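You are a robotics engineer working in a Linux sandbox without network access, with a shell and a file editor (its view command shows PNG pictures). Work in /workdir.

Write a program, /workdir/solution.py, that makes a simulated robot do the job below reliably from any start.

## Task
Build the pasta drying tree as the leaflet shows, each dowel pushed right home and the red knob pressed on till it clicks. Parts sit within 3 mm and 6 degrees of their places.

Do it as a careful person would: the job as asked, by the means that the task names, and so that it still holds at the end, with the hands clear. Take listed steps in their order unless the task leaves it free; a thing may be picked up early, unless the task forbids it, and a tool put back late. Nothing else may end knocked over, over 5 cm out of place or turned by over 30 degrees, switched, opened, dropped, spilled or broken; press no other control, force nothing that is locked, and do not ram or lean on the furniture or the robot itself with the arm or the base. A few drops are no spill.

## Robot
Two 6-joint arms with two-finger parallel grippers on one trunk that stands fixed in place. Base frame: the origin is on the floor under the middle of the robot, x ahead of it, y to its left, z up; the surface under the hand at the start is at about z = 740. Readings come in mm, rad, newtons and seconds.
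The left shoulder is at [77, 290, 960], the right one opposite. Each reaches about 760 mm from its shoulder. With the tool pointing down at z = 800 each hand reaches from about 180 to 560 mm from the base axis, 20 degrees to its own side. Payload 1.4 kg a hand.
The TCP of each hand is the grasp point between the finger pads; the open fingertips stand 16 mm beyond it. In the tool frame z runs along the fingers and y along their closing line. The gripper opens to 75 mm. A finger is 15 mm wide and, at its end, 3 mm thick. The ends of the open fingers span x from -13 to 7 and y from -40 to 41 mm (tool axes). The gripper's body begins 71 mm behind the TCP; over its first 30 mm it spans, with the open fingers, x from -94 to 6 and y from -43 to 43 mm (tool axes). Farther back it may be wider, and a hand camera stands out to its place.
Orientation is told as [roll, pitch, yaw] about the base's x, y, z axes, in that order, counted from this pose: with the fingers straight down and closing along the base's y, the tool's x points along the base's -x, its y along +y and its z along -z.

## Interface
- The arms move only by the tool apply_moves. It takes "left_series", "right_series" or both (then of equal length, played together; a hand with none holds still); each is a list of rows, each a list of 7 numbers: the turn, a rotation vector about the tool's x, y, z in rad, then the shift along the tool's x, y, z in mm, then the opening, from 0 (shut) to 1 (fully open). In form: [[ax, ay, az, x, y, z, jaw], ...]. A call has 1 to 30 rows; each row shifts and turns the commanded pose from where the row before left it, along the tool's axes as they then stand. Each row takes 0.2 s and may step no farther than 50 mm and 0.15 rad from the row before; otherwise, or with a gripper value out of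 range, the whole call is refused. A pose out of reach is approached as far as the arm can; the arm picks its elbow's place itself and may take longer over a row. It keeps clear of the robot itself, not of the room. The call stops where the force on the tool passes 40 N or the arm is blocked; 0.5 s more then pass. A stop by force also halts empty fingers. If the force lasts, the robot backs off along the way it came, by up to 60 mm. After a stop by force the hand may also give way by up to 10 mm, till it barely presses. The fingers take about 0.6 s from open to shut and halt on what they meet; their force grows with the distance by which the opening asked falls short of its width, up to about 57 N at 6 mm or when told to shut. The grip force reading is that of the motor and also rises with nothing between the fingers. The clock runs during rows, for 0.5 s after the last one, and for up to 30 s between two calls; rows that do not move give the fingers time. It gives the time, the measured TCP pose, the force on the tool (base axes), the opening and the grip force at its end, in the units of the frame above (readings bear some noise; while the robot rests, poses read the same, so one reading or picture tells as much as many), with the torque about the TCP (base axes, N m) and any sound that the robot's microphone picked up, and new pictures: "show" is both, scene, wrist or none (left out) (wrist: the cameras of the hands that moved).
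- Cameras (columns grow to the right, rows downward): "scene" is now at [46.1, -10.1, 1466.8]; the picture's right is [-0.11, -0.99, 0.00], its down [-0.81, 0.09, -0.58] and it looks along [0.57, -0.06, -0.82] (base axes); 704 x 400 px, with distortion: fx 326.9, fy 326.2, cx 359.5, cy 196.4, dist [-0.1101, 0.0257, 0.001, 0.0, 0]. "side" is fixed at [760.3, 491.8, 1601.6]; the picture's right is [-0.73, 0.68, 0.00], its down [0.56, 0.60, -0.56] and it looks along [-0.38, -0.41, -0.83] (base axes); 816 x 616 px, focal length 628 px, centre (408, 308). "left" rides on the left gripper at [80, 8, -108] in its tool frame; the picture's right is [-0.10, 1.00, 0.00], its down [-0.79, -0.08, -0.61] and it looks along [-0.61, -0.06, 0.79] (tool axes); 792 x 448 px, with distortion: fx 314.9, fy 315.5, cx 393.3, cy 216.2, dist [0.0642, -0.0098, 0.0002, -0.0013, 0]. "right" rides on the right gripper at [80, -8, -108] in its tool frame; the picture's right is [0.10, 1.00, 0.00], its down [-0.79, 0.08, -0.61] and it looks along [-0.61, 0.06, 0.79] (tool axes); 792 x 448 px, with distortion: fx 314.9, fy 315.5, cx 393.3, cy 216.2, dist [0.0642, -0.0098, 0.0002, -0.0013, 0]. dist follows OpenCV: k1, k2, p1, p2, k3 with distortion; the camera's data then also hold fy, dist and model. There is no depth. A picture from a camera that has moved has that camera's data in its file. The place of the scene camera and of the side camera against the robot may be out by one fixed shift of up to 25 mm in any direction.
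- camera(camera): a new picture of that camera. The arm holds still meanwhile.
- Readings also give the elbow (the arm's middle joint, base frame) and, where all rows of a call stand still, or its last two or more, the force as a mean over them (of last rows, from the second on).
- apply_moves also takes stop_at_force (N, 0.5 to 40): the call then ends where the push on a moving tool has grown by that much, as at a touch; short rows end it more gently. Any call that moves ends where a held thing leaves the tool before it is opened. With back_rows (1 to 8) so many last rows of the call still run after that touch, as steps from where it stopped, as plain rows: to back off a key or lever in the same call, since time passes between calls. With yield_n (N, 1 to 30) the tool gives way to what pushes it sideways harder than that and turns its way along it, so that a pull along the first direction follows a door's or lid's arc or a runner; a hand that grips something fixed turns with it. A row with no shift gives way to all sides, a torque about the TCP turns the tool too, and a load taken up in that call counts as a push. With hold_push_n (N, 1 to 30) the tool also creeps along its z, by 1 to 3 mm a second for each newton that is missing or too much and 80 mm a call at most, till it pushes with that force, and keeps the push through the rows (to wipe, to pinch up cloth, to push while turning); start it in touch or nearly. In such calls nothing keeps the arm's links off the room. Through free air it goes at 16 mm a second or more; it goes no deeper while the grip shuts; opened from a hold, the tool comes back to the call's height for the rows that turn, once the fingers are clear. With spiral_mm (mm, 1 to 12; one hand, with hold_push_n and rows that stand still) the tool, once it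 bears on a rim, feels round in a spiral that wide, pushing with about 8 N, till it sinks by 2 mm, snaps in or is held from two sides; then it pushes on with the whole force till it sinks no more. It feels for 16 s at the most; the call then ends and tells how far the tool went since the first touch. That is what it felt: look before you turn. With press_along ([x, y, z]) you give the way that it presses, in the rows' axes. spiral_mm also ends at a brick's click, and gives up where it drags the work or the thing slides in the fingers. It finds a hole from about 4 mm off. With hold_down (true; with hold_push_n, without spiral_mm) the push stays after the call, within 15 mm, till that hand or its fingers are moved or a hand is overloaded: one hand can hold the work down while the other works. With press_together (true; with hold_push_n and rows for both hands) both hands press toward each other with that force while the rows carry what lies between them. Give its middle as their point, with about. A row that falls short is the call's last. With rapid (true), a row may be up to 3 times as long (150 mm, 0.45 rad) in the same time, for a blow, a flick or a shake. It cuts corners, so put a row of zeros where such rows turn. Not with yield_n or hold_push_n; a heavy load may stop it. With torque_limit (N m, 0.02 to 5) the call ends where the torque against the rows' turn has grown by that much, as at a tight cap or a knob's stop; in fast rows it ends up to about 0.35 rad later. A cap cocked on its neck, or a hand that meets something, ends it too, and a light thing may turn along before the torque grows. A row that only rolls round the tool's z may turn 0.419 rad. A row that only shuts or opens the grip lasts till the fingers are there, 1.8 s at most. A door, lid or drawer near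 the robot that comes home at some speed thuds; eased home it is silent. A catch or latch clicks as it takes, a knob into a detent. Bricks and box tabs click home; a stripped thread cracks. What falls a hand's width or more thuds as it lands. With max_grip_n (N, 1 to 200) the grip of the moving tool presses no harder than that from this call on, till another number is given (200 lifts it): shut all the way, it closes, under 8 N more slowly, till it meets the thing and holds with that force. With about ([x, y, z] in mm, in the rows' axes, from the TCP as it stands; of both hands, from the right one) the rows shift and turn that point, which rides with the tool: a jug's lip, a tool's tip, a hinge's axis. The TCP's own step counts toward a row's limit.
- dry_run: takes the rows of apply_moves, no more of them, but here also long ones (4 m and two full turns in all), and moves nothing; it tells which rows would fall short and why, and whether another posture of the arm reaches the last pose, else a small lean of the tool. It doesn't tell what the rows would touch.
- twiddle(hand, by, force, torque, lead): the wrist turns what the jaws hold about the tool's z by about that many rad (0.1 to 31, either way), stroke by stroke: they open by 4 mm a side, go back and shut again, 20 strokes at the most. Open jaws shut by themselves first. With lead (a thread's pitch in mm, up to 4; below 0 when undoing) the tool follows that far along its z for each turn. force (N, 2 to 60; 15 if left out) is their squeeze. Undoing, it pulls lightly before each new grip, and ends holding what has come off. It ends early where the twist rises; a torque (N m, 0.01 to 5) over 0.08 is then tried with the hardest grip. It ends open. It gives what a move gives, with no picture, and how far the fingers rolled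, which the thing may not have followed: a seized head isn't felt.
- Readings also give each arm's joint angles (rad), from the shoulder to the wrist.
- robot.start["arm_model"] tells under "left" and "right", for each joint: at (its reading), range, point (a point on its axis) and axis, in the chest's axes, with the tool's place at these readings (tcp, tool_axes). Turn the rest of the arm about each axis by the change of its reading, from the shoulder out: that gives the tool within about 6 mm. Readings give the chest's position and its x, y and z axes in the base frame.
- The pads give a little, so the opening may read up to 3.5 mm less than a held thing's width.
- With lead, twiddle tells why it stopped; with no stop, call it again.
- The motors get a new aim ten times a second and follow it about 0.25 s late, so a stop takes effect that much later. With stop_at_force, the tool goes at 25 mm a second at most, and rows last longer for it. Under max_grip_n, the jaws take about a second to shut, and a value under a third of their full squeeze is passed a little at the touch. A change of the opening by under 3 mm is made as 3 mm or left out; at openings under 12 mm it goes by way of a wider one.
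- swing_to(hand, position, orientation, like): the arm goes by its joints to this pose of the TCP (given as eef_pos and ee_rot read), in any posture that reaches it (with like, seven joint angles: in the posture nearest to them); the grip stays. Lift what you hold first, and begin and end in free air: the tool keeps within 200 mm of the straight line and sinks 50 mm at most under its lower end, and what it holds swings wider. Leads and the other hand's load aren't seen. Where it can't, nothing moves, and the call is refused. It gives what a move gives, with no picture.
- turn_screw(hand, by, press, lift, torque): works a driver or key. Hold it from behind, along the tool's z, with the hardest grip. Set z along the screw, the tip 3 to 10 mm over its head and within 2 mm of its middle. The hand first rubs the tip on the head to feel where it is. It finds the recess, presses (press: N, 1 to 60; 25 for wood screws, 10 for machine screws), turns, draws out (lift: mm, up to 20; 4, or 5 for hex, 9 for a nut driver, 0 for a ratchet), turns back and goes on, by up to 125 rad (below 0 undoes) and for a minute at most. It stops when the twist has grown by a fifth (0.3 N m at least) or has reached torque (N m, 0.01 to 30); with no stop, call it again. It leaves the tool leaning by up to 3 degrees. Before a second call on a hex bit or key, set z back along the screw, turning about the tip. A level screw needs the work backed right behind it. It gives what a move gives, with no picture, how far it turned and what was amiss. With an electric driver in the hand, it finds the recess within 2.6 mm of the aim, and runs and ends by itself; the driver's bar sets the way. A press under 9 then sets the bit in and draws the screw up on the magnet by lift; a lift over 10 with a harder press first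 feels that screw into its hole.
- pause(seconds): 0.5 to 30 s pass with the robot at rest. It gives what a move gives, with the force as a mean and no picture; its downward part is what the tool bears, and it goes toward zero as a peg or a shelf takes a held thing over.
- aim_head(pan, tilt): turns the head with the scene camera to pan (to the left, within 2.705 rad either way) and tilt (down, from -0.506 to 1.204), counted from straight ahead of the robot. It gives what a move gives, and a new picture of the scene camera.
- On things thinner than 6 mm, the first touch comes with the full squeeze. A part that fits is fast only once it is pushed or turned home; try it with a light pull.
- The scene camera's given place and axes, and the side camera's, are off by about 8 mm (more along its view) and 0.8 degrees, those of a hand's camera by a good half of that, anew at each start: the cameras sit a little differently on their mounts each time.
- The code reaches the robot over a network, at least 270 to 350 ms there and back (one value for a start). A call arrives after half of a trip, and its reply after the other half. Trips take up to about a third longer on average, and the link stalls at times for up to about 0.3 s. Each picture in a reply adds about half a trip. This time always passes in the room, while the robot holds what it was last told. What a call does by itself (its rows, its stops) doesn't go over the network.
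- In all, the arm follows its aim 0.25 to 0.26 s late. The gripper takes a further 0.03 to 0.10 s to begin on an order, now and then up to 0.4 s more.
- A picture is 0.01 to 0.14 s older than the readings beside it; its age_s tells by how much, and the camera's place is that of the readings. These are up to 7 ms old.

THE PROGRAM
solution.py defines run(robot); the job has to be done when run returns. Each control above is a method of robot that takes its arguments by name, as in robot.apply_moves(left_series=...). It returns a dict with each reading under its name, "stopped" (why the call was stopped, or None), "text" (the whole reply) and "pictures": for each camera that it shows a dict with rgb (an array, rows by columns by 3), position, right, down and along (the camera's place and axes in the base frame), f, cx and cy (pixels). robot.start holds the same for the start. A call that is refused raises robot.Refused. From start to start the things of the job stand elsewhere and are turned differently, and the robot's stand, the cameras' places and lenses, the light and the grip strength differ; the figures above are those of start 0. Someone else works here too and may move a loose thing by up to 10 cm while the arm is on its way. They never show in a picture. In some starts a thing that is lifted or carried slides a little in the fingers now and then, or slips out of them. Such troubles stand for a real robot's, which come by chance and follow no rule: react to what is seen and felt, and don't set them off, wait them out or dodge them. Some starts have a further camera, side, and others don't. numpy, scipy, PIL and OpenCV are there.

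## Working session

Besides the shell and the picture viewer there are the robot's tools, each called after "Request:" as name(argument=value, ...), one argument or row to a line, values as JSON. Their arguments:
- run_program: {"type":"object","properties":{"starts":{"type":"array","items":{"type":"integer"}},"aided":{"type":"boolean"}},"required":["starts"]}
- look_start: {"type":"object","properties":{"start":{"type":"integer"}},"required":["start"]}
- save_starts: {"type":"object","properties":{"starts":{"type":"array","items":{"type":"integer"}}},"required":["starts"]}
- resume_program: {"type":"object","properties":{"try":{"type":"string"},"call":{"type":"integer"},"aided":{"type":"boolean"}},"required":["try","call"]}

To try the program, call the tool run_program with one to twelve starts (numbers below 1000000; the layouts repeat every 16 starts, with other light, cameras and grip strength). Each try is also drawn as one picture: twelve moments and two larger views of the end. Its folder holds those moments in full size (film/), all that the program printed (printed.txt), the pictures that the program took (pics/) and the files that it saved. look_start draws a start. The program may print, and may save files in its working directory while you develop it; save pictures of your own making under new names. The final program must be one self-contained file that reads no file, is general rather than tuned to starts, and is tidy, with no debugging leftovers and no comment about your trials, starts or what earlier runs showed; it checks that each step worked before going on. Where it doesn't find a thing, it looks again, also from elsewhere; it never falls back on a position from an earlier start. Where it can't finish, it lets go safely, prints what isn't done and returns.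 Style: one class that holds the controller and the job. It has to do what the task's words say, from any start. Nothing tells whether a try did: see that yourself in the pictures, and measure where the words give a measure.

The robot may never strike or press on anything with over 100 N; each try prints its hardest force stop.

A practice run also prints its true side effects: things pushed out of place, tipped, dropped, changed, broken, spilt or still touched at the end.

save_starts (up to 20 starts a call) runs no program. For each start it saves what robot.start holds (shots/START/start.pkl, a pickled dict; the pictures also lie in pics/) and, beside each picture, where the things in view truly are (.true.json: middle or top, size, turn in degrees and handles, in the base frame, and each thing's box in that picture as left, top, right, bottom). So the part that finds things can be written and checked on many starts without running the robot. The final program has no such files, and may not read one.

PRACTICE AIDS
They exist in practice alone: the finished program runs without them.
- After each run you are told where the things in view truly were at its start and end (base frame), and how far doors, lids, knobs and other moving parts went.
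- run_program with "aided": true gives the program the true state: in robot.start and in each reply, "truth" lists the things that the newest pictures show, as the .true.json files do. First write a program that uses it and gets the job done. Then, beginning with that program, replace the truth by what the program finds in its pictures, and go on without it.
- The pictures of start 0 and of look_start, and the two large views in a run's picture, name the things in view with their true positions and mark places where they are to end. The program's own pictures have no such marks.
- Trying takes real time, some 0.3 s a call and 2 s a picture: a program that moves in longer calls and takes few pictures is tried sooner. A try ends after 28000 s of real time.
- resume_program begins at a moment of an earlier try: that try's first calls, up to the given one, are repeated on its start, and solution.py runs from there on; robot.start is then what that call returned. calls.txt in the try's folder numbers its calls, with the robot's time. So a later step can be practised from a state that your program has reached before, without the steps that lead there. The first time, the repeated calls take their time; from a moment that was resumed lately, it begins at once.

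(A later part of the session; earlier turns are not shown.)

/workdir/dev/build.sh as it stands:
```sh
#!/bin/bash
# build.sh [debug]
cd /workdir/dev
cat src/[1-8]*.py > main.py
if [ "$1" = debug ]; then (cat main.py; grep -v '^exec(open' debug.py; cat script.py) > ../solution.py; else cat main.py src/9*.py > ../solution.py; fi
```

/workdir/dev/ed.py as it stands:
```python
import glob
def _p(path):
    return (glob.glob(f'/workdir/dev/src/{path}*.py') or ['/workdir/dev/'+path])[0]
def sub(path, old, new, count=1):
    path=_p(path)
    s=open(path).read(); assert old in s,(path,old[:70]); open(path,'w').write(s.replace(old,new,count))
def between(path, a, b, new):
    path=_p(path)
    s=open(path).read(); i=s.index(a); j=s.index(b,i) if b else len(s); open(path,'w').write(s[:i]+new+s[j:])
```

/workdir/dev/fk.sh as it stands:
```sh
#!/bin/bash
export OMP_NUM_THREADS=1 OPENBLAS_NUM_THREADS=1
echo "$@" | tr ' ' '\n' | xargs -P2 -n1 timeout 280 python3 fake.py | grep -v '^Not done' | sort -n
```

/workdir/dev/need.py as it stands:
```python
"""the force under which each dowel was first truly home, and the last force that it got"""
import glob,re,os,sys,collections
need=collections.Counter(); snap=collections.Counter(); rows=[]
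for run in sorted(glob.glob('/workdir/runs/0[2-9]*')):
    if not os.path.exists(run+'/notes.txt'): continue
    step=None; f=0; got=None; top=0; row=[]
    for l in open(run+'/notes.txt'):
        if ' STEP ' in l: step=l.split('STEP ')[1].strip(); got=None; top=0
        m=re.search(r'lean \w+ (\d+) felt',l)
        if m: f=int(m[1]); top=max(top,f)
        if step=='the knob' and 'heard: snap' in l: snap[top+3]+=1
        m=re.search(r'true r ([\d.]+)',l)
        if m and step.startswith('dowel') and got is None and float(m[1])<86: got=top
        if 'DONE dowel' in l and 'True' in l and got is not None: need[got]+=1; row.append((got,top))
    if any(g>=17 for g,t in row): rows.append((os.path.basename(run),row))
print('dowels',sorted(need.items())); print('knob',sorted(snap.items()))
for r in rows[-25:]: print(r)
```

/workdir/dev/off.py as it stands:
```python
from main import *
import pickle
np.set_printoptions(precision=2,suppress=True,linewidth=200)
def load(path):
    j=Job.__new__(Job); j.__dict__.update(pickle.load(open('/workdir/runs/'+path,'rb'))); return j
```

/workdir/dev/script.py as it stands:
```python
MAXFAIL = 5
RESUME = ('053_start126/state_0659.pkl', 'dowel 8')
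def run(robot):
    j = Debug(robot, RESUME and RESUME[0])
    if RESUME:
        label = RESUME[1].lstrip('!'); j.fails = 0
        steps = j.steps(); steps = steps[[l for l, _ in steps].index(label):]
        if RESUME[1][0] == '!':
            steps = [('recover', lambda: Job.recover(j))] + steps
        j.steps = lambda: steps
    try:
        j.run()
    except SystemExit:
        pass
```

```bash
cd /workdir/dev; ./build.sh; cp ../solution.py solution_v10.py; cp solution_v9.py ../solution.py; sed -i 's/timeout 280/timeout 500/' fk.sh; timeout 570 ./fk.sh 16 17 18 19 20 21 22 23 24 25 26 27 28 29 30 31 2>&1 | cut -c1-520
```

```text
The knob is seen to be home, but no click was heard.
The knob is seen to be home, but no click was heard.
The knob is seen to be home, but no click was heard.
The knob is seen to be home, but no click was heard.
The knob is seen to be home, but no click was heard.
The knob is seen to be home, but no click was heard.
The knob is seen to be home, but no click was heard.
The knob is seen to be home, but no click was heard.
The knob is seen to be home, but no click was heard.
The knob is seen to be home, but no click was heard.
The knob is seen to be home, but no click was heard.
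The knob is seen to be home, but no click was heard.
The knob is seen to be home, but no click was heard.
The knob is seen to be home, but no click was heard.
The knob is seen to be home, but no click was heard.
The knob is seen to be home, but no click was heard.
16 [400. -60.] 8s foot:lp6c1.0 cross:lp20c2.1 plain:rp8c0.4 drilled:rp32c1.2 Tp60 Tp68 Tp68 d1:lp40@128c4.6 Tp68 d2:lp40@138c4.6 Tp68 d3:lp40@138c4.6 Tp68 d4:lp40@138c4.6 Tp68 d5:lp45@139c4.5 Tp68 d6:lp50@129c4.6 Tp68 d7:lp50@129c4.5 Tp68 d8:lp50@129c4.5 knob:rp30c0.3
17 [400. -60.] 13s foot:lp6c0.2 cross:rp0c1.7 plain:rp8c0.5 drilled:rp24c0.3 Tp60 Tp68 d1:lp30@138c5.2 Tp68 d2:lp35@128c5.0 Tp68 d3:lp35@138c4.9 Tp68 d4:lp40@128c4.9 Tp68 d5:lp40@128c4.8 Tp68 d6:lp45@129c4.9 Tp68 d7:lp45@129c4.8 Tp68 d8:lp25@137c7.3 knob:rp35c0.2
18 [400. -60.] 9s knob:rp15c1.1 foot:rp2c0.4 cross:rp0c2.0 plain:rp16c0.3 drilled:rp24c0.3 Tp68 Tp68 d1:lp25@137c9.3 d1:lp50@139c3.1 Tp68 d2:lp30@128c5.7 Tp68 d3:lp30@128c5.6 Tp68 d4:lp35@128c5.5 Tp68 d5:lp40@118c5.6 Tp68 d6:lp40@128c5.4 Tp68 d7:lp45@119c5.5 Tp68 d8:lp45@129c5.4 knob:rp35c0.2
19 [430. -60.] 24s knob:rp20c0.2 foot:rp22c1.0 cross:rp10c2.1 plain:rp8c0.4 drilled:rp32c0.3 Tp68 Tp68 d1:lp45@129c4.5 Tp68 d2:lp50@129c4.4 Tp68 d3:lp40@138c4.5 Tp68 d4:lp50@129c8.3 d4:lp50@139c3.0 Tp68 d5:lp40@128c9.2 d5:lp50@139c3.0 Tp68 d6:lp20@137c12.8 d6:lp50@139c3.0 Tp68 d7:lp15@136c12.9 d7:lp50@129c3.2 Tp68 d8:lp15@136c12.9 d8:lp50@129c3.4 knob:rp35c0.2
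20 [400. -60.] 16s plain:rp16c0.3 knob:rp15c0.2 foot:rp46c1.8 cross:rp0c1.6 plain:rp8c0.5 drilled:rp24c0.6 Tp60 Tp60 Tp68 d1:lp35@128c9.0 d1:lp50@139c3.1 Tp68 d2:lp35@128c4.9 Tp68 d3:lp35@138c4.9 Tp68 d4:lp35@138c4.9 Tp68 d5:lp40@128c4.8 Tp68 d6:lp45@129c4.9 Tp68 d7:lp45@129c4.8 Tp68 d8:lp45@139c4.9 knob:rp35c0.2
21 [400. -60.] 14s drilled:rp24c0.1 plain:rp16c0.3 foot:rp2c0.3 cross:rp10c2.0 plain:rp16c0.3 drilled:rp24c0.4 Tp68 d1:lp20@127c6.2 Tp68 d2:lp25@127c6.1 Tp68 d3:lp30@128c6.0 Tp68 d4:lp35@118c5.9 Tp68 d5:lp35@118c5.9 Tp68 d6:lp40@118c5.9 Tp68 d7:lp40@118c5.8 Tp68 d8:lp40@118c6.0 knob:rp30c1.5
22 [ 450. -100.] 14s knob:rp10c0.4 foot:rp2c0.7 cross:rp10c1.9 plain:rp32c0.8 drilled:rp32c0.5 Tp68 Tp68 d1:lp45@129c4.2 Tp68 d2:lp50@139c4.2 Tp68 d3:lp50@139c4.3 Tp60 d4:lp50@139c4.9 Tp60 d5:lp50@139c5.1 Tp60 d6:lp50@129c5.8 Tp60 d7:lp45@139c5.7 Tp60 d8:lp50@139c9.8 d8:lp50@139c4.4 knob:rp35c0.2
23 [400. -60.] 14s plain:rp16c0.3 foot:lp6c0.3 cross:rp10c1.9 plain:rp8c0.4 drilled:rp24c0.8 Tp60 Tp68 d1:lp30@138c5.5 Tp68 d2:lp30@138c5.0 Tp68 d3:lp35@128c5.0 Tp68 d4:lp35@138c5.0 Tp68 d5:lp40@128c4.9 Tp68 d6:lp40@128c5.0 Tp68 d7:lp45@129c4.9 Tp68 d8:lp45@139c4.9 knob:rp35c0.2
24 [400. -60.] 16s cross:rp10c1.5 foot:rp14c0.2 cross:rp0c1.8 plain:rp8c0.3 drilled:rp24c0.3 Tp68 d1:lp40@128c4.9 Tp68 d2:lp45@129c4.7 Tp68 d3:lp40@138c4.6 Tp68 d4:lp40@138c4.6 Tp68 d5:lp45@139c4.6 Tp68 d6:lp50@129c4.6 Tp68 d7:lp50@129c4.6 Tp68 d8:lp50@129c4.6 knob:lp45c1.1
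25 [440. -60.] 21s drilled:rp40c0.5 plain:rp16c0.3 knob:rp15c0.6 foot:lp14c0.4 TOW cross cross:rp40c5.8 plain:rp8c0.6 drilled:rp32c0.6 Tp68 Tp68 d1:lp50@129c4.5 Tp68 d2:lp50@129c4.5 Tp68 d3:lp40@138c4.5 Tp68 d4:lp45@139c4.5 Tp68 d5:lp45@139c4.5 Tp68 d6:lp45@139c4.7 Tp68 d7:lp50@129c8.3 d7:lp50@139c3.3 Tp68 d8:lp50@129c9.1 d8:lp50@139c3.6 knob:rp35c0.2
26 [400. -50.] 11s cross:rp0c2.0 foot:lp38c1.2 cross:rp0c1.6 plain:rp32c0.4 drilled:lp40c1.3 Tp60 Tp60 Tp60 Tp68 d1:lp50@129c4.3 Tp68 d2:lp50@129c4.3 Tp68 d3:lp50@129c4.3 Tp68 d4:lp50@129c4.4 Tp68 d5:lp50@129c4.4 Tp68 d6:lp50@129c4.4 Tp68 d7:lp50@129c4.4 Tp68 d8:lp45@119c5.0 knob:rp35c0.2
27 [390. -60.] 16s plain:rp16c0.3 knob:rp25c0.1 foot:rp22c1.2 cross:rp0c1.9 plain:rp16c0.3 drilled:rp48c2.6 Tp60 Tp68 Tp68 d1:lp50@129c4.1 Tp68 d2:lp45@139c4.1 Tp68 d3:lp50@129c4.1 Tp68 d4:lp50@129c4.2 Tp68 d5:lp50@129c4.3 Tp68 d6:lp50@129c4.3 Tp68 d7:lp50@129c4.4 Tp68 d8:lp50@129c4.4 knob:rp30c0.1
28 [400. -60.] 18s drilled:rp16c0.0 knob:rp20c0.3 foot:lp14c0.5 cross:rp40c3.7 plain:lp16c0.3 drilled:rp24c0.9 Tp60 Tp60 Tp68 Tp68 d1:lp40@128c4.6 Tp68 d2:lp50@129c4.2 Tp68 d3:lp50@129c4.2 Tp68 d4:lp50@129c4.3 Tp68 d5:lp50@129c4.4 Tp68 d6:lp50@129c4.4 Tp68 d7:lp50@129c4.4 Tp68 d8:lp50@129c4.4 knob:rp35c0.2
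29 [400. -60.] 15s drilled:rp16c0.0 knob:rp10c0.2 foot:lp14c0.5 cross:lp20c1.8 plain:rp8c0.5 drilled:rp24c0.4 Tp68 Tp68 d1:lp40@138c4.6 Tp68 d2:lp45@129c4.5 Tp68 d3:lp40@138c4.6 Tp68 d4:lp40@138c4.6 Tp68 d5:lp45@139c4.6 Tp68 d6:lp45@139c4.6 Tp68 d7:lp50@129c4.6 Tp68 d8:lp50@129c4.5 knob:rp35c0.2
30 [450. -60.] 10s foot:rp6c0.2 cross:lp50c3.1 plain:rp8c0.4 drilled:rp32c1.2 Tp68 Tp68 Tp68 Tp68 d1:lp50@129c4.2 Tp68 d2:lp45@129c4.1 Tp68 d3:lp45@129c4.2 Tp68 d4:lp45@129c4.2 Tp68 d5:lp45@139c4.3 Tp68 d6:lp50@119c4.5 Tp68 d7:lp50@119c4.7 Tp68 d8:lp50@129c8.5 d8:lp50@139c4.0 knob:rp35c0.2
31 [400. -60.] 16s plain:rp16c0.3 knob:rp5c0.3 foot:rp30c1.4 cross:lp20c1.9 plain:rp8c0.4 drilled:rp24c1.0 Tp68 Tp68 Tp68 Tp68 d1:lp30@128c4.8 Tp68 d2:lp45@129c4.1 Tp68 d3:lp50@129c3.9 Tp68 d4:lp50@129c4.0 Tp68 d5:lp50@129c4.2 Tp68 d6:lp50@129c4.2 Tp68 d7:lp50@129c4.2 Tp68 d8:lp50@129c4.2 knob:rp35c0.2
```

```bash
cd /workdir/dev; ./build.sh; cp ../solution.py solution_v10.py; rm -rf src_v10; cp -r src src_v10; python3 -m py_compile ../solution.py && echo ok; wc -l ../solution.py; awk 'length>140{print FILENAME": "FNR": "length}' ../solution.py; grep -n "open(\|pickle\|truth\|debug\|TODO\|start [0-9]" ../solution.py; grep -n "print(" ../solution.py; python3 -m pyflakes ../solution.py 2>&1 | head; diff solution_v9.py solution_v10.py; md5sum ../solution.py; df -h /workdir | tail -1
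```

```text
ok
2216 ../solution.py
2005:                    print('The knob is seen to be home, but no click was heard.')
2194:                print(f'Trouble with {label}: {trouble}')
2209:                print('Not done: ' + ', '.join(label for label, _ in steps[number:]) + '.')
python3.13: No module named pyflakes
122a123
> STRETCHED = 0.7                                                           # an elbow this straight has 10 mm of reach left
643a645
> KNOB_STROKES = (18.0, 26.0, STRONGEST_PUSH)
968a971,976
>     def hues(self, view, points):
>         """The colour of a picture at a two-dimensional array of points, without its brightness."""
>         pixels = project(view, carry(inverse(self.pose(view.camera)), points))
>         colour = np.log(sample(cv2.blur(view.image, (3, 3)), pixels) + 5)
>         return colour - colour.mean(-1, keepdims=True)
> 
970c978
<         """Finds the table top by its colour, and the leaflet as the large grey patch that stands on it."""
---
>         """Finds the table top by its colour, and the leaflet as the large paper patch on it. The robot's plate shows what is grey."""
973,975c981,982
<         points = carry(inverse(self.pose('scene')), cells)
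<         colour = np.log(sample(cv2.blur(view.image, (3, 3)), project(view, points)) + 5)
<         hue = colour - colour.mean(-1, keepdims=True)
---
>         plate = carry(ROBOT_PLATE[0], np.column_stack(mesh(np.linspace(0.65, 0.9, 6), np.linspace(-0.35, 0.35, 31), [1])) * ROBOT_PLATE[1])
>         hue = self.hues(view, cells) - np.median(self.hues(view, plate[None])[0], 0)
977,979c984,989
<         alike = length(hue - usual) < max(0.08, 0.55 * length(usual))
<         self.table = ConvexHull(cells[patches(alike & in_picture(view, points), 0.04)][:, :2]).equations
<         patch = cells[patches(~alike & (hue[..., 0] - hue[..., 2] < 0.35) & (self.inside_table(cells) > 0) & (x > 400))]
---
>         points = carry(inverse(self.pose('scene')), cells.reshape(-1, 3))
>         shown = visible(view, points, [(PLATE_SOLIDS, inverse(self.pose('scene')) @ ROBOT_PLATE[0], 0.0)]).reshape(x.shape)
>         alike = length(hue - usual) < max(0.06, 0.5 * length(usual))
>         self.table = ConvexHull(cells[patches(alike & shown, 0.04)][:, :2]).equations
>         paper = ~alike & (hue[..., 0] - hue[..., 2] < 0.4) & (np.abs(hue[..., 1]) < 0.06)
>         patch = cells[patches(paper & (self.inside_table(cells) > 0) & (x > 400))]
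981,985c991,996
<             angles = np.arange(-45, 46, 2) * DEGREE
<             depths = patch[:, :2] @ np.array([np.cos(angles), np.sin(angles)])
<             fronts = depths < np.percentile(depths, 2, axis=0) + 15
<             best = np.argmax(fronts.sum(0))
<             self.spot('leaflet', frame(patch[fronts[:, best]].mean(0)) @ spin(Z, angles[best]) @ shift(x=-10), view)
---
>             facings = spin(Z, np.arange(-45, 46, 2) * DEGREE)
>             depths, sides, _ = np.moveaxis(carry(inverse(facings), patch), -1, 0)
>             fronts = np.percentile(depths, 2, axis=1)
>             best = np.argmax((depths < fronts[:, None] + 15).sum(1))
>             ends = np.percentile(sides[best, depths[best] < fronts[best] + 25], (1, 99))
>             self.spot('leaflet', facings[best] @ shift(fronts[best] - 3, ends.mean(), TABLE), view)
1368,1369c1379,1380
<     def lean(self, postures, point, forces):
<         """Makes hands push from these postures with these forces; they get there in step, and bend a little."""
---
>     def lean(self, postures, point, forces, brief=False):
>         """Makes hands push from these postures with these forces, a brief push only for a moment. They keep in step, and bend a little."""
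1372,1373c1383,1384
<         aims = {hand: joints + self.trim[hand] + share * leads[hand] for hand, joints in postures.items()}
<         ways = {hand: length((aim - self.aim[hand]) * JOINT_LEVER) for hand, aim in aims.items()}
---
>         changes = {hand: joints + self.trim[hand] + share * leads[hand] - self.aim[hand] for hand, joints in postures.items()}
>         ways = {hand: length(change * JOINT_LEVER) for hand, change in changes.items()}
1377c1388,1390
<             self.send({hand: np.linspace(self.aim[hand], aim, 3 + int(max(ways.values()) / 8))[1:] for hand, aim in aims.items()})
---
>             shares = np.linspace(0, 1, 3 + int(max(ways.values()) / (22 if brief else 8)))[1:]
>             shares = np.r_[shares, 1, 1, 1 - shares] if brief else shares
>             self.send({hand: self.aim[hand] + np.outer(shares, change) for hand, change in changes.items()})
1600a1614
>         costs += 30 * np.clip(STRETCHED - joints[..., 2].min(0), 0, None)
1644c1658
<         """Closes a hand on a thing, looking at it on the way in."""
---
>         """Closes a hand on a thing, looking at it on the way in. A hold that fails is shunned from then on."""
1649,1661c1663,1677
<         self.travel(hand, self.posture(hand, self.pose(name) @ plan.grip @ shift(z=-STAND_OFF)))
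<         self.confirm([name], hand)
<         self.slide(hand, self.pose(name) @ plan.grip @ shift(z=-22))
<         self.confirm([name], hand)
<         self.bad_holds.append(self.pose(name) @ plan.grip)
<         self.nudge(hand, self.pose(name) @ plan.grip, 1.2)
<         if length(self.miss(f'{hand} hand', name, plan.grip)[:3]) > 6:
<             raise RuntimeError(f'the hand does not get to the {KINDS[name].label}')
<         self.taken[hand] = Box(name=name, plan=plan, origin=self.pose(name), join=None)
<         self.set_jaws(hand, 0.0)
<         if not self.holds(hand):
<             raise RuntimeError(f'the fingers missed the {KINDS[name].label}')
<         self.bad_holds.pop()
---
>         try:
>             self.travel(hand, self.posture(hand, self.pose(name) @ plan.grip @ shift(z=-STAND_OFF)))
>             self.confirm([name], hand)
>             self.slide(hand, self.pose(name) @ plan.grip @ shift(z=-22))
>             self.confirm([name], hand)
>             self.nudge(hand, self.pose(name) @ plan.grip, 1.2)
>             if length(self.miss(f'{hand} hand', name, plan.grip)[:3]) > 6:
>                 raise RuntimeError(f'the hand does not get to the {KINDS[name].label}')
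>             self.taken[hand] = Box(name=name, plan=plan, origin=self.pose(name), join=None)
>             self.set_jaws(hand, 0.0)
>             if not self.holds(hand):
>                 raise RuntimeError(f'the fingers missed the {KINDS[name].label}')
>         except RuntimeError:
>             self.bad_holds.append(self.pose(name) @ plan.grip)
>             raise
1687a1704,1708
>     def above(self, hand, pose):
>         """Where a hand is once it has risen from a pose: straight up, or as far towards its shoulder as its reach requires."""
>         poses = frame(LIFT * Z + np.outer(np.arange(0, 31, 3), unit((SHOULDER[hand] - pose[:3, 3]) * (1, 1, 0)))) @ pose
>         return poses[np.argmax(leeway(self.posture(hand, poses)) > 0.01)]
> 
1699c1720
<         self.nudge(plan.hand, shift(z=LIFT) @ tool, 5.0)
---
>         self.nudge(plan.hand, self.above(plan.hand, tool), 5.0)
1725c1746
<         self.travel(hand, self.posture(hand, shift(z=LIFT) @ pose @ held.plan.grip))
---
>         self.travel(hand, self.posture(hand, self.above(hand, pose @ held.plan.grip)))
1845c1866
<         deep = miss[2] < 5 if name == 'knob' and self.snapped else miss[2] < 2.2 and (name != 'knob' or again)
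---
>         deep = miss[2] < 5 if name == 'knob' and self.snapped else miss[2] < (3.0 if again else 2.2) and (name != 'knob' or again)
1885c1906
<         def push(force, height, bias=0.0):
---
>         def push(force, height, bias=0.0, brief=False):
1888c1909
<             self.lean(postures, home[:3, 3], {each: (-force if each == hand else force) * home[:3, 2] for each in holds})
---
>             self.lean(postures, home[:3, 3], {each: (-force if each == hand else force) * home[:3, 2] for each in holds}, brief)
1918c1939
<             while force <= STRONGEST_PUSH and not (self.snapped if name == 'knob' else left <= 1.0 + (force > join.firm + 5)):
---
>             while force <= STRONGEST_PUSH and left > 1.0 + (force > join.firm + 5):
1927a1949,1960
>     def click(self, hand, name, join, forces):
>         """Presses the knob with these forces in turn till it clicks; only briefly, as a lasting load works loose dowels out."""
>         push, left = self.pusher(hand, name, join), self.miss(name, join.base, self.seats[name])[2]
>         try:
>             for force in forces:
>                 push(force, -3, brief=True)
>                 left = self.feel(name, join.base)
>                 if self.snapped:
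>                     break
>         finally:
>             self.lodge(name, join, left)
> 
1962a1996,1997
>             elif name == 'knob':
>                 self.click(hand, name, join, KNOB_STROKES if fresh else [STRONGEST_PUSH])
2162,2167c2197,2203
<     def finish(self):
<         """Leaves the hands empty and clear of the work."""
<         if self.taken:
<             self.recover()
<         for hand in HANDS:
<             self.park(hand)
---
>     def finish(self, hand):
>         """Leaves a hand empty and clear of the work."""
>         if hand in self.taken:
>             self.relax()
>             self.give_back(hand)
>             self.withdraw(hand)
>         self.park(hand)
2175c2211,2212
<         self.attempt('clearing the hands', self.finish)
---
>         for hand in (PUSHER, HOLDER):
>             self.attempt(f'clearing the {hand} hand', partial(self.finish, hand))
3df95c88e14ba0973e8a188d858bcc9e  ../solution.py
/dev/vda        252G   16G   67G  19% /
```

```bash
cd /workdir/dev; python3 need.py | head -2; python3 - <<'E'
from ed import *
sub('80','The knob is seen to be home, but no click was heard.','The knob looks home after the strongest push, but no click was heard.')
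E
./build.sh; cp ../solution.py solution_v10.py; rm -rf src_v10; cp -r src src_v10; python3 -m py_compile ../solution.py && md5sum ../solution.py; rm -rf ../__pycache__
```

```text
dowels [(8, 86), (11, 6), (14, 32), (17, 26), (20, 31), (23, 8), (26, 2)]
knob [(8, 2), (9, 2), (12, 4), (15, 3), (18, 6), (21, 7)]
84815ffd303a2c0b3a00ebc81a48f0dc  ../solution.py
```

Request:
run_program(
  starts=[136,137,138,139,140,141,142,143,144,145,146,147],
)

```text
start 136: the program ran to its end; ended at 1271 s after 689 calls; force stops 0; side effects: none; picture: runs/057_start136/film.png
truly, at the start (base frame, mm): pegged foot bar middle [345.0, 106.0, 768.0], turned -87.0 degrees; cross bar middle [452.0, -124.0, 755.0], turned -95.0 degrees; plain post middle [239.0, 40.0, 800.0], turned 87.0 degrees; drilled post middle [442.0, -274.0, 828.0], turned -148.0 degrees; dowel middle [254.0, 418.0, 761.0], turned -90.0 degrees; dowel middle [294.0, 418.0, 761.0], turned -90.0 degrees; dowel middle [334.0, 418.0, 761.0], turned -90.0 degrees; dowel middle [374.0, 418.0, 761.0], turned -90.0 degrees; dowel middle [414.0, 419.0, 761.0], turned -90.0 degrees; dowel middle [454.0, 419.0, 761.0], turned -90.0 degrees; dowel middle [494.0, 419.0, 761.0], turned -90.0 degrees; dowel middle [534.0, 420.0, 761.0], turned -90.0 degrees; top knob middle [222.0, -304.0, 758.0], turned -100.0 degrees; dowel rest middle [394.0, 419.0, 751.0], turned -90.0 degrees; leaflet middle [663.0, 366.0, 873.0], turned -89.0 degrees
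truly, at the end (base frame, mm): pegged foot bar middle [407.0, -38.0, 768.0], turned -117.0 degrees; cross bar middle [407.0, -38.0, 755.0], turned 64.0 degrees; plain post middle [407.0, -38.0, 830.0], turned 62.0 degrees; drilled post middle [406.0, -38.0, 953.0], turned -119.0 degrees; dowel middle [333.0, 3.0, 907.0], turned 151.0 degrees; dowel middle [326.0, -63.0, 922.0], turned -163.0 degrees; dowel middle [367.0, -113.0, 937.0], turned -118.0 degrees; dowel middle [432.0, -119.0, 952.0], turned -73.0 degrees; dowel middle [481.0, -77.0, 967.0], turned -28.0 degrees; dowel middle [487.0, -13.0, 982.0], turned 17.0 degrees; dowel middle [447.0, 35.0, 999.0], turned 61.0 degrees; dowel middle [383.0, 43.0, 1014.0], turned 106.0 degrees; top knob middle [406.0, -38.0, 1049.0], turned 170.0 degrees; dowel rest middle [393.0, 419.0, 751.0], turned -90.0 degrees

start 137: the program ran to its end; ended at 1569 s after 820 calls; force stops 0; side effects: none; picture: runs/057_start137/film.png
truly, at the start (base frame, mm): pegged foot bar middle [490.0, 253.0, 768.0], turned 176.0 degrees; cross bar middle [713.0, 8.0, 755.0], turned -1.0 degrees; plain post middle [473.0, -77.0, 800.0], turned 16.0 degrees; drilled post middle [556.0, 20.0, 828.0], turned 64.0 degrees; dowel middle [376.0, 413.0, 761.0], turned -93.0 degrees; dowel middle [416.0, 411.0, 761.0], turned -93.0 degrees; dowel middle [456.0, 409.0, 761.0], turned -93.0 degrees; dowel middle [496.0, 407.0, 761.0], turned -93.0 degrees; dowel middle [536.0, 405.0, 761.0], turned -93.0 degrees; dowel middle [576.0, 404.0, 761.0], turned -93.0 degrees; dowel middle [616.0, 402.0, 761.0], turned -93.0 degrees; dowel middle [656.0, 400.0, 761.0], turned -93.0 degrees; top knob middle [353.0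, 1.0, 758.0], turned -107.0 degrees; dowel rest middle [516.0, 406.0, 751.0], turned -93.0 degrees
truly, at the end (base frame, mm): pegged foot bar middle [430.0, -36.0, 768.0], turned -117.0 degrees; cross bar middle [430.0, -36.0, 755.0], turned 63.0 degrees; plain post middle [431.0, -36.0, 830.0], turned 62.0 degrees; drilled post middle [431.0, -36.0, 953.0], turned -120.0 degrees; dowel middle [358.0, 6.0, 907.0], turned 150.0 degrees; dowel middle [350.0, -61.0, 922.0], turned -163.0 degrees; dowel middle [391.0, -110.0, 937.0], turned -118.0 degrees; dowel middle [455.0, -117.0, 952.0], turned -73.0 degrees; dowel middle [503.0, -78.0, 968.0], turned -30.0 degrees; dowel middle [512.0, -14.0, 983.0], turned 15.0 degrees; dowel middle [472.0, 37.0, 999.0], turned 61.0 degrees; dowel middle [406.0, 45.0, 1012.0], turned 107.0 degrees; top knob middle [431.0, -36.0, 1049.0], turned -124.0 degrees; dowel rest middle [520.0, 406.0, 751.0], turned -93.0 degrees; ribbed roller middle [337.0, -835.0, 766.0], turned -90.0 degrees

start 138: the program ran to its end; ended at 1247 s after 740 calls; force stops 0; side effects: none; picture: runs/057_start138/film.png
truly, at the start (base frame, mm): pegged foot bar middle [610.0, 108.0, 768.0], turned -162.0 degrees; cross bar middle [456.0, -114.0, 755.0], turned -153.0 degrees; plain post middle [400.0, 165.0, 800.0], turned -64.0 degrees; drilled post middle [269.0, -208.0, 828.0], turned -80.0 degrees; dowel middle [325.0, 392.0, 761.0], turned -103.0 degrees; dowel middle [364.0, 382.0, 761.0], turned -103.0 degrees; dowel middle [403.0, 373.0, 761.0], turned -103.0 degrees; dowel middle [442.0, 364.0, 761.0], turned -103.0 degrees; dowel middle [481.0, 355.0, 761.0], turned -103.0 degrees; dowel middle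 [520.0, 345.0, 761.0], turned -103.0 degrees; dowel middle [559.0, 336.0, 761.0], turned -103.0 degrees; dowel middle [597.0, 327.0, 761.0], turned -103.0 degrees; top knob middle [364.0, -323.0, 758.0], turned -161.0 degrees; dowel rest middle [461.0, 359.0, 751.0], turned -103.0 degrees
truly, at the end (base frame, mm): pegged foot bar middle [399.0, -57.0, 768.0], turned 159.0 degrees; cross bar middle [399.0, -56.0, 755.0], turned 159.0 degrees; plain post middle [399.0, -57.0, 830.0], turned -21.0 degrees; drilled post middle [276.0, -212.0, 828.0], turned -81.0 degrees; dowel middle [325.0, 392.0, 761.0], turned -103.0 degrees; dowel middle [364.0, 382.0, 761.0], turned -103.0 degrees; dowel middle [403.0, 373.0, 761.0], turned -103.0 degrees; dowel middle [442.0, 364.0, 761.0], turned -103.0 degrees; dowel middle [481.0, 355.0, 761.0], turned -103.0 degrees; dowel middle [520.0, 345.0, 761.0], turned -103.0 degrees; dowel middle [559.0, 336.0, 761.0], turned -103.0 degrees; dowel middle [597.0, 327.0, 761.0], turned -103.0 degrees; top knob middle [364.0, -323.0, 758.0], turned -161.0 degrees; dowel rest middle [461.0, 359.0, 751.0], turned -103.0 degrees; ribbed roller middle [287.0, -785.0, 766.0], turned -90.0 degrees; smooth roller middle [352.0, -785.0, 766.0], turned -90.0 degrees
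Trouble with the drilled post: the drilled post does not go in
Trouble with the drilled post: the drilled post does not go in
Trouble with the drilled post: the drilled post does not go in
Trouble with the drilled post: the drilled post does not go in
Trouble with the drilled post: the drilled post does not go in
Trouble with the drilled post: the drilled post does not go in
Not done: the drilled post, dowel 1, dowel 2, dowel 3, dowel 4, dowel 5, dowel 6, dowel 7, dowel 8, the knob.

start 139: the program ran to its end; ended at 1602 s after 844 calls; force stops 0; side effects: none; picture: runs/057_start139/film.png
truly, at the start (base frame, mm): pegged foot bar middle [585.0, -194.0, 768.0], turned -6.0 degrees; cross bar middle [304.0, -257.0, 755.0], turned -171.0 degrees; plain post middle [407.0, -93.0, 800.0], turned 93.0 degrees; drilled post middle [565.0, -70.0, 828.0], turned -4.0 degrees; dowel middle [335.0, 422.0, 761.0], turned -110.0 degrees; dowel middle [372.0, 409.0, 761.0], turned -110.0 degrees; dowel middle [410.0, 395.0, 761.0], turned -110.0 degrees; dowel middle [447.0, 381.0, 761.0], turned -110.0 degrees; dowel middle [485.0, 368.0, 761.0], turned -110.0 degrees; dowel middle [523.0, 354.0, 761.0], turned -110.0 degrees; dowel middle [560.0, 340.0, 761.0], turned -110.0 degrees; dowel middle [598.0, 327.0, 761.0], turned -110.0 degrees; top knob middle [431.0, -295.0, 758.0], turned 6.0 degrees; dowel rest middle [466.0, 374.0, 751.0], turned -110.0 degrees
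truly, at the end (base frame, mm): pegged foot bar middle [405.0, -51.0, 768.0], turned -118.0 degrees; cross bar middle [405.0, -51.0, 755.0], turned 63.0 degrees; plain post middle [405.0, -51.0, 830.0], turned 61.0 degrees; drilled post middle [405.0, -51.0, 953.0], turned -120.0 degrees; dowel middle [333.0, -7.0, 907.0], turned 149.0 degrees; dowel middle [324.0, -75.0, 922.0], turned -163.0 degrees; dowel middle [365.0, -125.0, 937.0], turned -118.0 degrees; dowel middle [429.0, -131.0, 952.0], turned -73.0 degrees; dowel middle [479.0, -90.0, 967.0], turned -28.0 degrees; dowel middle [486.0, -30.0, 983.0], turned 15.0 degrees; dowel middle [446.0, 22.0, 998.0], turned 60.0 degrees; dowel middle [383.0, 30.0, 1013.0], turned 106.0 degrees; top knob middle [405.0, -51.0, 1049.0], turned 70.0 degrees; dowel rest middle [465.0, 375.0, 751.0], turned -110.0 degrees

start 140: the program ran to its end; ended at 1432 s after 766 calls; force stops 0; side effects: none; picture: runs/057_start140/film.png
truly, at the start (base frame, mm): pegged foot bar middle [382.0, 135.0, 768.0], turned 135.0 degrees; cross bar middle [582.0, -138.0, 755.0], turned 176.0 degrees; plain post middle [240.0, -167.0, 800.0], turned -77.0 degrees; drilled post middle [303.0, -93.0, 828.0], turned -100.0 degrees; dowel middle [278.0, 427.0, 761.0], turned -104.0 degrees; dowel middle [317.0, 417.0, 761.0], turned -104.0 degrees; dowel middle [356.0, 407.0, 761.0], turned -104.0 degrees; dowel middle [395.0, 398.0, 761.0], turned -104.0 degrees; dowel middle [433.0, 388.0, 761.0], turned -104.0 degrees; dowel middle [472.0, 378.0, 761.0], turned -104.0 degrees; dowel middle [511.0, 368.0, 761.0], turned -104.0 degrees; dowel middle [550.0, 358.0, 761.0], turned -104.0 degrees; top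 knob middle [411.0, -214.0, 758.0], turned -150.0 degrees; dowel rest middle [414.0, 393.0, 751.0], turned -104.0 degrees
truly, at the end (base frame, mm): pegged foot bar middle [389.0, -46.0, 768.0], turned 61.0 degrees; cross bar middle [389.0, -46.0, 755.0], turned 61.0 degrees; plain post middle [389.0, -46.0, 830.0], turned -120.0 degrees; drilled post middle [389.0, -46.0, 953.0], turned -121.0 degrees; dowel middle [317.0, -3.0, 907.0], turned 150.0 degrees; dowel middle [308.0, -67.0, 922.0], turned -165.0 degrees; dowel middle [347.0, -118.0, 937.0], turned -120.0 degrees; dowel middle [411.0, -127.0, 952.0], turned -75.0 degrees; dowel middle [462.0, -88.0, 967.0], turned -30.0 degrees; dowel middle [471.0, -27.0, 983.0], turned 13.0 degrees; dowel middle [433.0, 26.0, 999.0], turned 59.0 degrees; dowel middle [370.0, 36.0, 1013.0], turned 103.0 degrees; top knob middle [389.0, -46.0, 1049.0], turned -91.0 degrees; dowel rest middle [413.0, 393.0, 751.0], turned -104.0 degrees

start 141: the program ran to its end; ended at 1377 s after 770 calls; force stops 0; side effects: none; picture: runs/057_start141/film.png
truly, at the start (base frame, mm): pegged foot bar middle [446.0, 132.0, 768.0], turned -158.0 degrees; cross bar middle [232.0, 102.0, 755.0], turned -172.0 degrees; plain post middle [350.0, -288.0, 800.0], turned 79.0 degrees; drilled post middle [421.0, -121.0, 828.0], turned 178.0 degrees; dowel middle [239.0, 438.0, 761.0], turned -85.0 degrees; dowel middle [279.0, 442.0, 761.0], turned -85.0 degrees; dowel middle [319.0, 446.0, 761.0], turned -85.0 degrees; dowel middle [359.0, 449.0, 761.0], turned -85.0 degrees; dowel middle [398.0, 453.0, 761.0], turned -85.0 degrees; dowel middle [438.0, 457.0, 761.0], turned -85.0 degrees; dowel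 middle [478.0, 460.0, 761.0], turned -85.0 degrees; dowel middle [518.0, 464.0, 761.0], turned -85.0 degrees; top knob middle [279.0, -185.0, 758.0], turned -66.0 degrees; dowel rest middle [378.0, 451.0, 751.0], turned -85.0 degrees
truly, at the end (base frame, mm): pegged foot bar middle [393.0, -46.0, 768.0], turned -120.0 degrees; cross bar middle [393.0, -45.0, 755.0], turned -120.0 degrees; plain post middle [393.0, -45.0, 830.0], turned 60.0 degrees; drilled post middle [393.0, -46.0, 953.0], turned -121.0 degrees; dowel middle [319.0, -4.0, 907.0], turned 151.0 degrees; dowel middle [311.0, -67.0, 922.0], turned -165.0 degrees; dowel middle [348.0, -117.0, 937.0], turned -122.0 degrees; dowel middle [413.0, -127.0, 952.0], turned -76.0 degrees; dowel middle [466.0, -87.0, 967.0], turned -29.0 degrees; dowel middle [474.0, -23.0, 982.0], turned 16.0 degrees; dowel middle [436.0, 27.0, 998.0], turned 59.0 degrees; dowel middle [374.0, 36.0, 1016.0], turned 103.0 degrees; top knob middle [393.0, -46.0, 1049.0], turned -11.0 degrees; dowel rest middle [381.0, 451.0, 751.0], turned -85.0 degrees; ribbed roller middle [237.0, -835.0, 766.0], turned -90.0 degrees; smooth roller middle [302.0, -835.0, 766.0], turned -90.0 degrees

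start 142: the program ran to its end; ended at 1389 s after 762 calls; force stops 0; side effects: none; picture: runs/057_start142/film.png
truly, at the start (base frame, mm): pegged foot bar middle [416.0, -83.0, 768.0], turned -149.0 degrees; cross bar middle [695.0, -25.0, 755.0], turned 39.0 degrees; plain post middle [376.0, -235.0, 800.0], turned 158.0 degrees; drilled post middle [581.0, -225.0, 828.0], turned -35.0 degrees; dowel middle [363.0, 466.0, 761.0], turned -101.0 degrees; dowel middle [403.0, 458.0, 761.0], turned -101.0 degrees; dowel middle [442.0, 451.0, 761.0], turned -101.0 degrees; dowel middle [481.0, 443.0, 761.0], turned -101.0 degrees; dowel middle [520.0, 435.0, 761.0], turned -101.0 degrees; dowel middle [560.0, 427.0, 761.0], turned -101.0 degrees; dowel middle [599.0, 420.0, 761.0], turned -101.0 degrees; dowel middle [638.0, 412.0, 761.0], turned -101.0 degrees; top knob middle [441.0, -403.0, 758.0], turned -134.0 degrees; dowel rest middle [501.0, 439.0, 751.0], turned -101.0 degrees
truly, at the end (base frame, mm): pegged foot bar middle [418.0, -54.0, 768.0], turned 60.0 degrees; cross bar middle [418.0, -54.0, 755.0], turned -120.0 degrees; plain post middle [418.0, -54.0, 830.0], turned 58.0 degrees; drilled post middle [418.0, -54.0, 953.0], turned -123.0 degrees; dowel middle [347.0, -8.0, 907.0], turned 147.0 degrees; dowel middle [336.0, -73.0, 922.0], turned -166.0 degrees; dowel middle [375.0, -126.0, 937.0], turned -121.0 degrees; dowel middle [438.0, -136.0, 952.0], turned -76.0 degrees; dowel middle [490.0, -97.0, 967.0], turned -31.0 degrees; dowel middle [500.0, -36.0, 983.0], turned 13.0 degrees; dowel middle [464.0, 17.0, 997.0], turned 57.0 degrees; dowel middle [400.0, 28.0, 1014.0], turned 103.0 degrees; top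 knob middle [418.0, -54.0, 1049.0], turned -80.0 degrees; dowel rest middle [500.0, 439.0, 751.0], turned -101.0 degrees; ribbed roller middle [337.0, -835.0, 766.0], turned -90.0 degrees

start 143: the program ran to its end; ended at 1551 s after 825 calls; force stops 0; side effects: none; picture: runs/057_start143/film.png
truly, at the start (base frame, mm): pegged foot bar middle [544.0, -7.0, 768.0], turned 5.0 degrees; cross bar middle [313.0, 97.0, 755.0], turned -179.0 degrees; plain post middle [405.0, -103.0, 800.0], turned -32.0 degrees; drilled post middle [241.0, -149.0, 828.0], turned 12.0 degrees; dowel middle [249.0, 500.0, 761.0], turned -101.0 degrees; dowel middle [288.0, 493.0, 761.0], turned -101.0 degrees; dowel middle [328.0, 486.0, 761.0], turned -101.0 degrees; dowel middle [367.0, 478.0, 761.0], turned -101.0 degrees; dowel middle [406.0, 471.0, 761.0], turned -101.0 degrees; dowel middle [446.0, 463.0, 761.0], turned -101.0 degrees; dowel middle [485.0, 456.0, 761.0], turned -101.0 degrees; dowel middle [524.0, 449.0, 761.0], turned -101.0 degrees; top knob middle [309.0, -200.0, 758.0], turned 113.0 degrees; dowel rest middle [387.0, 475.0, 751.0], turned -101.0 degrees
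truly, at the end (base frame, mm): pegged foot bar middle [397.0, -45.0, 768.0], turned -120.0 degrees; cross bar middle [397.0, -45.0, 755.0], turned 61.0 degrees; plain post middle [397.0, -45.0, 830.0], turned -121.0 degrees; drilled post middle [397.0, -45.0, 953.0], turned -122.0 degrees; dowel middle [326.0, 0.0, 907.0], turned 147.0 degrees; dowel middle [315.0, -66.0, 922.0], turned -166.0 degrees; dowel middle [354.0, -118.0, 937.0], turned -121.0 degrees; dowel middle [418.0, -127.0, 952.0], turned -76.0 degrees; dowel middle [470.0, -89.0, 967.0], turned -31.0 degrees; dowel middle [479.0, -26.0, 983.0], turned 14.0 degrees; dowel middle [442.0, 26.0, 998.0], turned 58.0 degrees; dowel middle [378.0, 36.0, 1014.0], turned 103.0 degrees; top knob middle [397.0, -45.0, 1049.0], turned 124.0 degrees; dowel rest middle [386.0, 474.0, 751.0], turned -101.0 degrees; ribbed roller middle [237.0, -835.0, 766.0], turned -90.0 degrees; smooth roller middle [302.0, -835.0, 766.0], turned -90.0 degrees

start 144: the program ran to its end; ended at 1270 s after 704 calls; force stops 0; side effects: none; picture: runs/057_start144/film.png
truly, at the start (base frame, mm): pegged foot bar middle [366.0, -9.0, 768.0], turned 108.0 degrees; cross bar middle [535.0, -22.0, 755.0], turned -167.0 degrees; plain post middle [387.0, -403.0, 800.0], turned 62.0 degrees; drilled post middle [453.0, -247.0, 828.0], turned -32.0 degrees; dowel middle [279.0, 247.0, 761.0], turned -74.0 degrees; dowel middle [317.0, 259.0, 761.0], turned -74.0 degrees; dowel middle [356.0, 270.0, 761.0], turned -74.0 degrees; dowel middle [394.0, 281.0, 761.0], turned -74.0 degrees; dowel middle [433.0, 292.0, 761.0], turned -74.0 degrees; dowel middle [471.0, 304.0, 761.0], turned -74.0 degrees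; dowel middle [509.0, 315.0, 761.0], turned -74.0 degrees; dowel middle [548.0, 326.0, 761.0], turned -74.0 degrees; top knob middle [312.0, -445.0, 758.0], turned -168.0 degrees; dowel rest middle [413.0, 287.0, 751.0], turned -74.0 degrees
truly, at the end (base frame, mm): pegged foot bar middle [400.0, -41.0, 768.0], turned 61.0 degrees; cross bar middle [400.0, -41.0, 755.0], turned -118.0 degrees; plain post middle [400.0, -41.0, 830.0], turned 61.0 degrees; drilled post middle [400.0, -41.0, 953.0], turned -120.0 degrees; dowel middle [327.0, 1.0, 907.0], turned -31.0 degrees; dowel middle [318.0, -63.0, 922.0], turned 15.0 degrees; dowel middle [355.0, -113.0, 937.0], turned 58.0 degrees; dowel middle [421.0, -123.0, 953.0], turned 105.0 degrees; dowel middle [473.0, -82.0, 967.0], turned 151.0 degrees; dowel middle [481.0, -18.0, 982.0], turned -164.0 degrees; dowel middle [442.0, 31.0, 998.0], turned -120.0 degrees; dowel middle [378.0, 40.0, 1013.0], turned -75.0 degrees; top knob middle [400.0, -41.0, 1049.0], turned -79.0 degrees; dowel rest middle [411.0, 288.0, 751.0], turned -73.0 degrees

start 145: the program ran to its end; ended at 1340 s after 770 calls; force stops 0; side effects: none; picture: runs/057_start145/film.png
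truly, at the start (base frame, mm): pegged foot bar middle [466.0, 67.0, 768.0], turned -33.0 degrees; cross bar middle [467.0, -266.0, 755.0], turned -76.0 degrees; plain post middle [271.0, -322.0, 800.0], turned 74.0 degrees; drilled post middle [354.0, -466.0, 828.0], turned 68.0 degrees; dowel middle [291.0, 371.0, 761.0], turned -91.0 degrees; dowel middle [331.0, 371.0, 761.0], turned -91.0 degrees; dowel middle [371.0, 370.0, 761.0], turned -91.0 degrees; dowel middle [411.0, 370.0, 761.0], turned -91.0 degrees; dowel middle [451.0, 369.0, 761.0], turned -91.0 degrees; dowel middle [491.0, 369.0, 761.0], turned -91.0 degrees; dowel middle [531.0, 368.0, 761.0], turned -91.0 degrees; dowel middle [571.0, 368.0, 761.0], turned -91.0 degrees; top knob middle [452.0, -373.0, 758.0], turned 156.0 degrees; dowel rest middle [431.0, 370.0, 751.0], turned -91.0 degrees
truly, at the end (base frame, mm): pegged foot bar middle [393.0, -57.0, 768.0], turned 60.0 degrees; cross bar middle [393.0, -57.0, 755.0], turned 61.0 degrees; plain post middle [393.0, -57.0, 830.0], turned -120.0 degrees; drilled post middle [393.0, -57.0, 953.0], turned -121.0 degrees; dowel middle [321.0, -14.0, 908.0], turned 149.0 degrees; dowel middle [312.0, -79.0, 922.0], turned -165.0 degrees; dowel middle [349.0, -129.0, 937.0], turned -121.0 degrees; dowel middle [415.0, -138.0, 952.0], turned -75.0 degrees; dowel middle [465.0, -100.0, 968.0], turned -31.0 degrees; dowel middle [475.0, -37.0, 983.0], turned 14.0 degrees; dowel middle [437.0, 15.0, 999.0], turned 59.0 degrees; dowel middle [373.0, 25.0, 1014.0], turned 104.0 degrees; top knob middle [393.0, -57.0, 1049.0], turned -147.0 degrees; dowel rest middle [431.0, 370.0, 751.0], turned -91.0 degrees

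start 146: the program ran to its end; ended at 1387 s after 797 calls; force stops 0; side effects: none; picture: runs/057_start146/film.png
truly, at the start (base frame, mm): pegged foot bar middle [437.0, -69.0, 768.0], turned -46.0 degrees; cross bar middle [250.0, -438.0, 755.0], turned 145.0 degrees; plain post middle [260.0, 64.0, 800.0], turned 20.0 degrees; drilled post middle [299.0, -237.0, 828.0], turned 173.0 degrees; dowel middle [211.0, 246.0, 761.0], turned -94.0 degrees; dowel middle [251.0, 243.0, 761.0], turned -94.0 degrees; dowel middle [291.0, 241.0, 761.0], turned -94.0 degrees; dowel middle [330.0, 238.0, 761.0], turned -94.0 degrees; dowel middle [370.0, 235.0, 761.0], turned -94.0 degrees; dowel middle [410.0, 232.0, 761.0], turned -94.0 degrees; dowel middle [450.0, 229.0, 761.0], turned -94.0 degrees; dowel middle [490.0, 226.0, 761.0], turned -94.0 degrees; top knob middle [213.0, -96.0, 758.0], turned 90.0 degrees; dowel rest middle [350.0, 236.0, 751.0], turned -94.0 degrees
truly, at the end (base frame, mm): pegged foot bar middle [395.0, -58.0, 768.0], turned 61.0 degrees; cross bar middle [395.0, -58.0, 755.0], turned -118.0 degrees; plain post middle [395.0, -58.0, 830.0], turned 60.0 degrees; drilled post middle [395.0, -58.0, 953.0], turned -121.0 degrees; dowel middle [324.0, -14.0, 907.0], turned -32.0 degrees; dowel middle [314.0, -77.0, 922.0], turned 14.0 degrees; dowel middle [351.0, -129.0, 937.0], turned 58.0 degrees; dowel middle [415.0, -140.0, 952.0], turned 103.0 degrees; dowel middle [467.0, -102.0, 967.0], turned 148.0 degrees; dowel middle [477.0, -39.0, 983.0], turned -167.0 degrees; dowel middle [440.0, 13.0, 998.0], turned -122.0 degrees; dowel middle [376.0, 24.0, 1013.0], turned -77.0 degrees; top knob middle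 [395.0, -58.0, 1049.0], turned 117.0 degrees; dowel rest middle [350.0, 236.0, 751.0], turned -94.0 degrees

start 147: the program ran to its end; ended at 1445 s after 838 calls; force stops 0; side effects: none; picture: runs/057_start147/film.png
truly, at the start (base frame, mm): pegged foot bar middle [566.0, -100.0, 768.0], turned 171.0 degrees; cross bar middle [499.0, -200.0, 755.0], turned -93.0 degrees; plain post middle [534.0, -441.0, 800.0], turned 28.0 degrees; drilled post middle [440.0, -300.0, 828.0], turned -176.0 degrees; dowel middle [398.0, 262.0, 761.0], turned -118.0 degrees; dowel middle [434.0, 243.0, 761.0], turned -118.0 degrees; dowel middle [469.0, 224.0, 761.0], turned -118.0 degrees; dowel middle [504.0, 206.0, 761.0], turned -118.0 degrees; dowel middle [540.0, 187.0, 761.0], turned -118.0 degrees; dowel middle [575.0, 168.0, 761.0], turned -118.0 degrees; dowel middle [610.0, 149.0, 761.0], turned -118.0 degrees; dowel middle [645.0, 130.0, 761.0], turned -118.0 degrees; top knob middle [343.0, -54.0, 758.0], turned -114.0 degrees; dowel rest middle [522.0, 196.0, 751.0], turned -118.0 degrees
truly, at the end (base frame, mm): pegged foot bar middle [445.0, -43.0, 768.0], turned -118.0 degrees; cross bar middle [445.0, -43.0, 755.0], turned 63.0 degrees; plain post middle [445.0, -43.0, 830.0], turned 61.0 degrees; drilled post middle [445.0, -43.0, 953.0], turned -120.0 degrees; dowel middle [372.0, -1.0, 907.0], turned 150.0 degrees; dowel middle [364.0, -66.0, 922.0], turned -164.0 degrees; dowel middle [403.0, -115.0, 937.0], turned -120.0 degrees; dowel middle [467.0, -124.0, 952.0], turned -75.0 degrees; dowel middle [518.0, -84.0, 968.0], turned -30.0 degrees; dowel middle [526.0, -22.0, 983.0], turned 15.0 degrees; dowel middle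 [488.0, 30.0, 998.0], turned 60.0 degrees; dowel middle [424.0, 39.0, 1013.0], turned 104.0 degrees; top knob middle [445.0, -43.0, 1049.0], turned -113.0 degrees
```

```bash
cd /workdir/dev; ls ../runs/057_start138 ../runs/057_start138/film; ls ../runs/057_start138/pics | wc -l; cat radii_all.py | head -30; cat ../runs/057_start136/printed.txt
```

```text
../runs/057_start138:
calls.txt
film
film.png
pics
printed.txt
solution.py

../runs/057_start138/film:
00_0s.png
01_51s.png
02_97s.png
03_183s.png
04_283s.png
05_436s.png
06_543s.png
07_631s.png
08_753s.png
09_922s.png
10_1080s.png
11_1247s.png
696
"""true radii of the dowels before and after the knob step in all aided runs"""
import sys,glob,pickle,numpy as np,re,os
import off
def radii(f):
    d=pickle.load(open(f,'rb')); T=d['truth'] or []
    post=[t for t in T if t['name']=='drilled post']; row=np.full(8,np.nan)
    if not post: return row
    p=np.array(post[0]['centre'])
    for t in T:
        c=np.array(t['centre']); r=np.linalg.norm((c-p)[:2]); k=int(round((c[2]-p[2]+46)/15.1))
        if t['name']=='dowel' and r<100 and 0<=k<8: row[k]=r
    return row
for run in sorted(glob.glob('/workdir/runs/0[2-9]*')):
    if len(sys.argv)>1 and os.path.basename(run)<sys.argv[1]: continue
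    if not os.path.exists(run+'/notes.txt'): continue
    notes=open(run+'/notes.txt').read()
    if 'DONE the knob True' not in notes: continue
    fs=sorted(glob.glob(run+'/see_*_1.pkl'))
    if not fs: continue
    n=int(re.search(r'\[(\d+) \d+s\] STEP the knob',notes)[1])
    try: a,b=radii([f for f in fs if int(f[-10:-6])>n][0]),radii(fs[-1])
    except Exception as e: print(run,'err',e); continue
    if np.isnan(b).all(): continue
    k=notes[notes.index('STEP the knob'):]
    print(os.path.basename(run),f'before {np.nanmax(a):.1f} after {np.nanmax(b):.1f}',np.round(b-84).astype(int).clip(-1,99),re.findall(r'GRIP knob (\w+ p\d+)',k),max(map(int,re.findall(r'lean \w+ (\d+) felt',k)),default=0),len(re.findall(r'lean \w+ (\d+) felt',k)))
```

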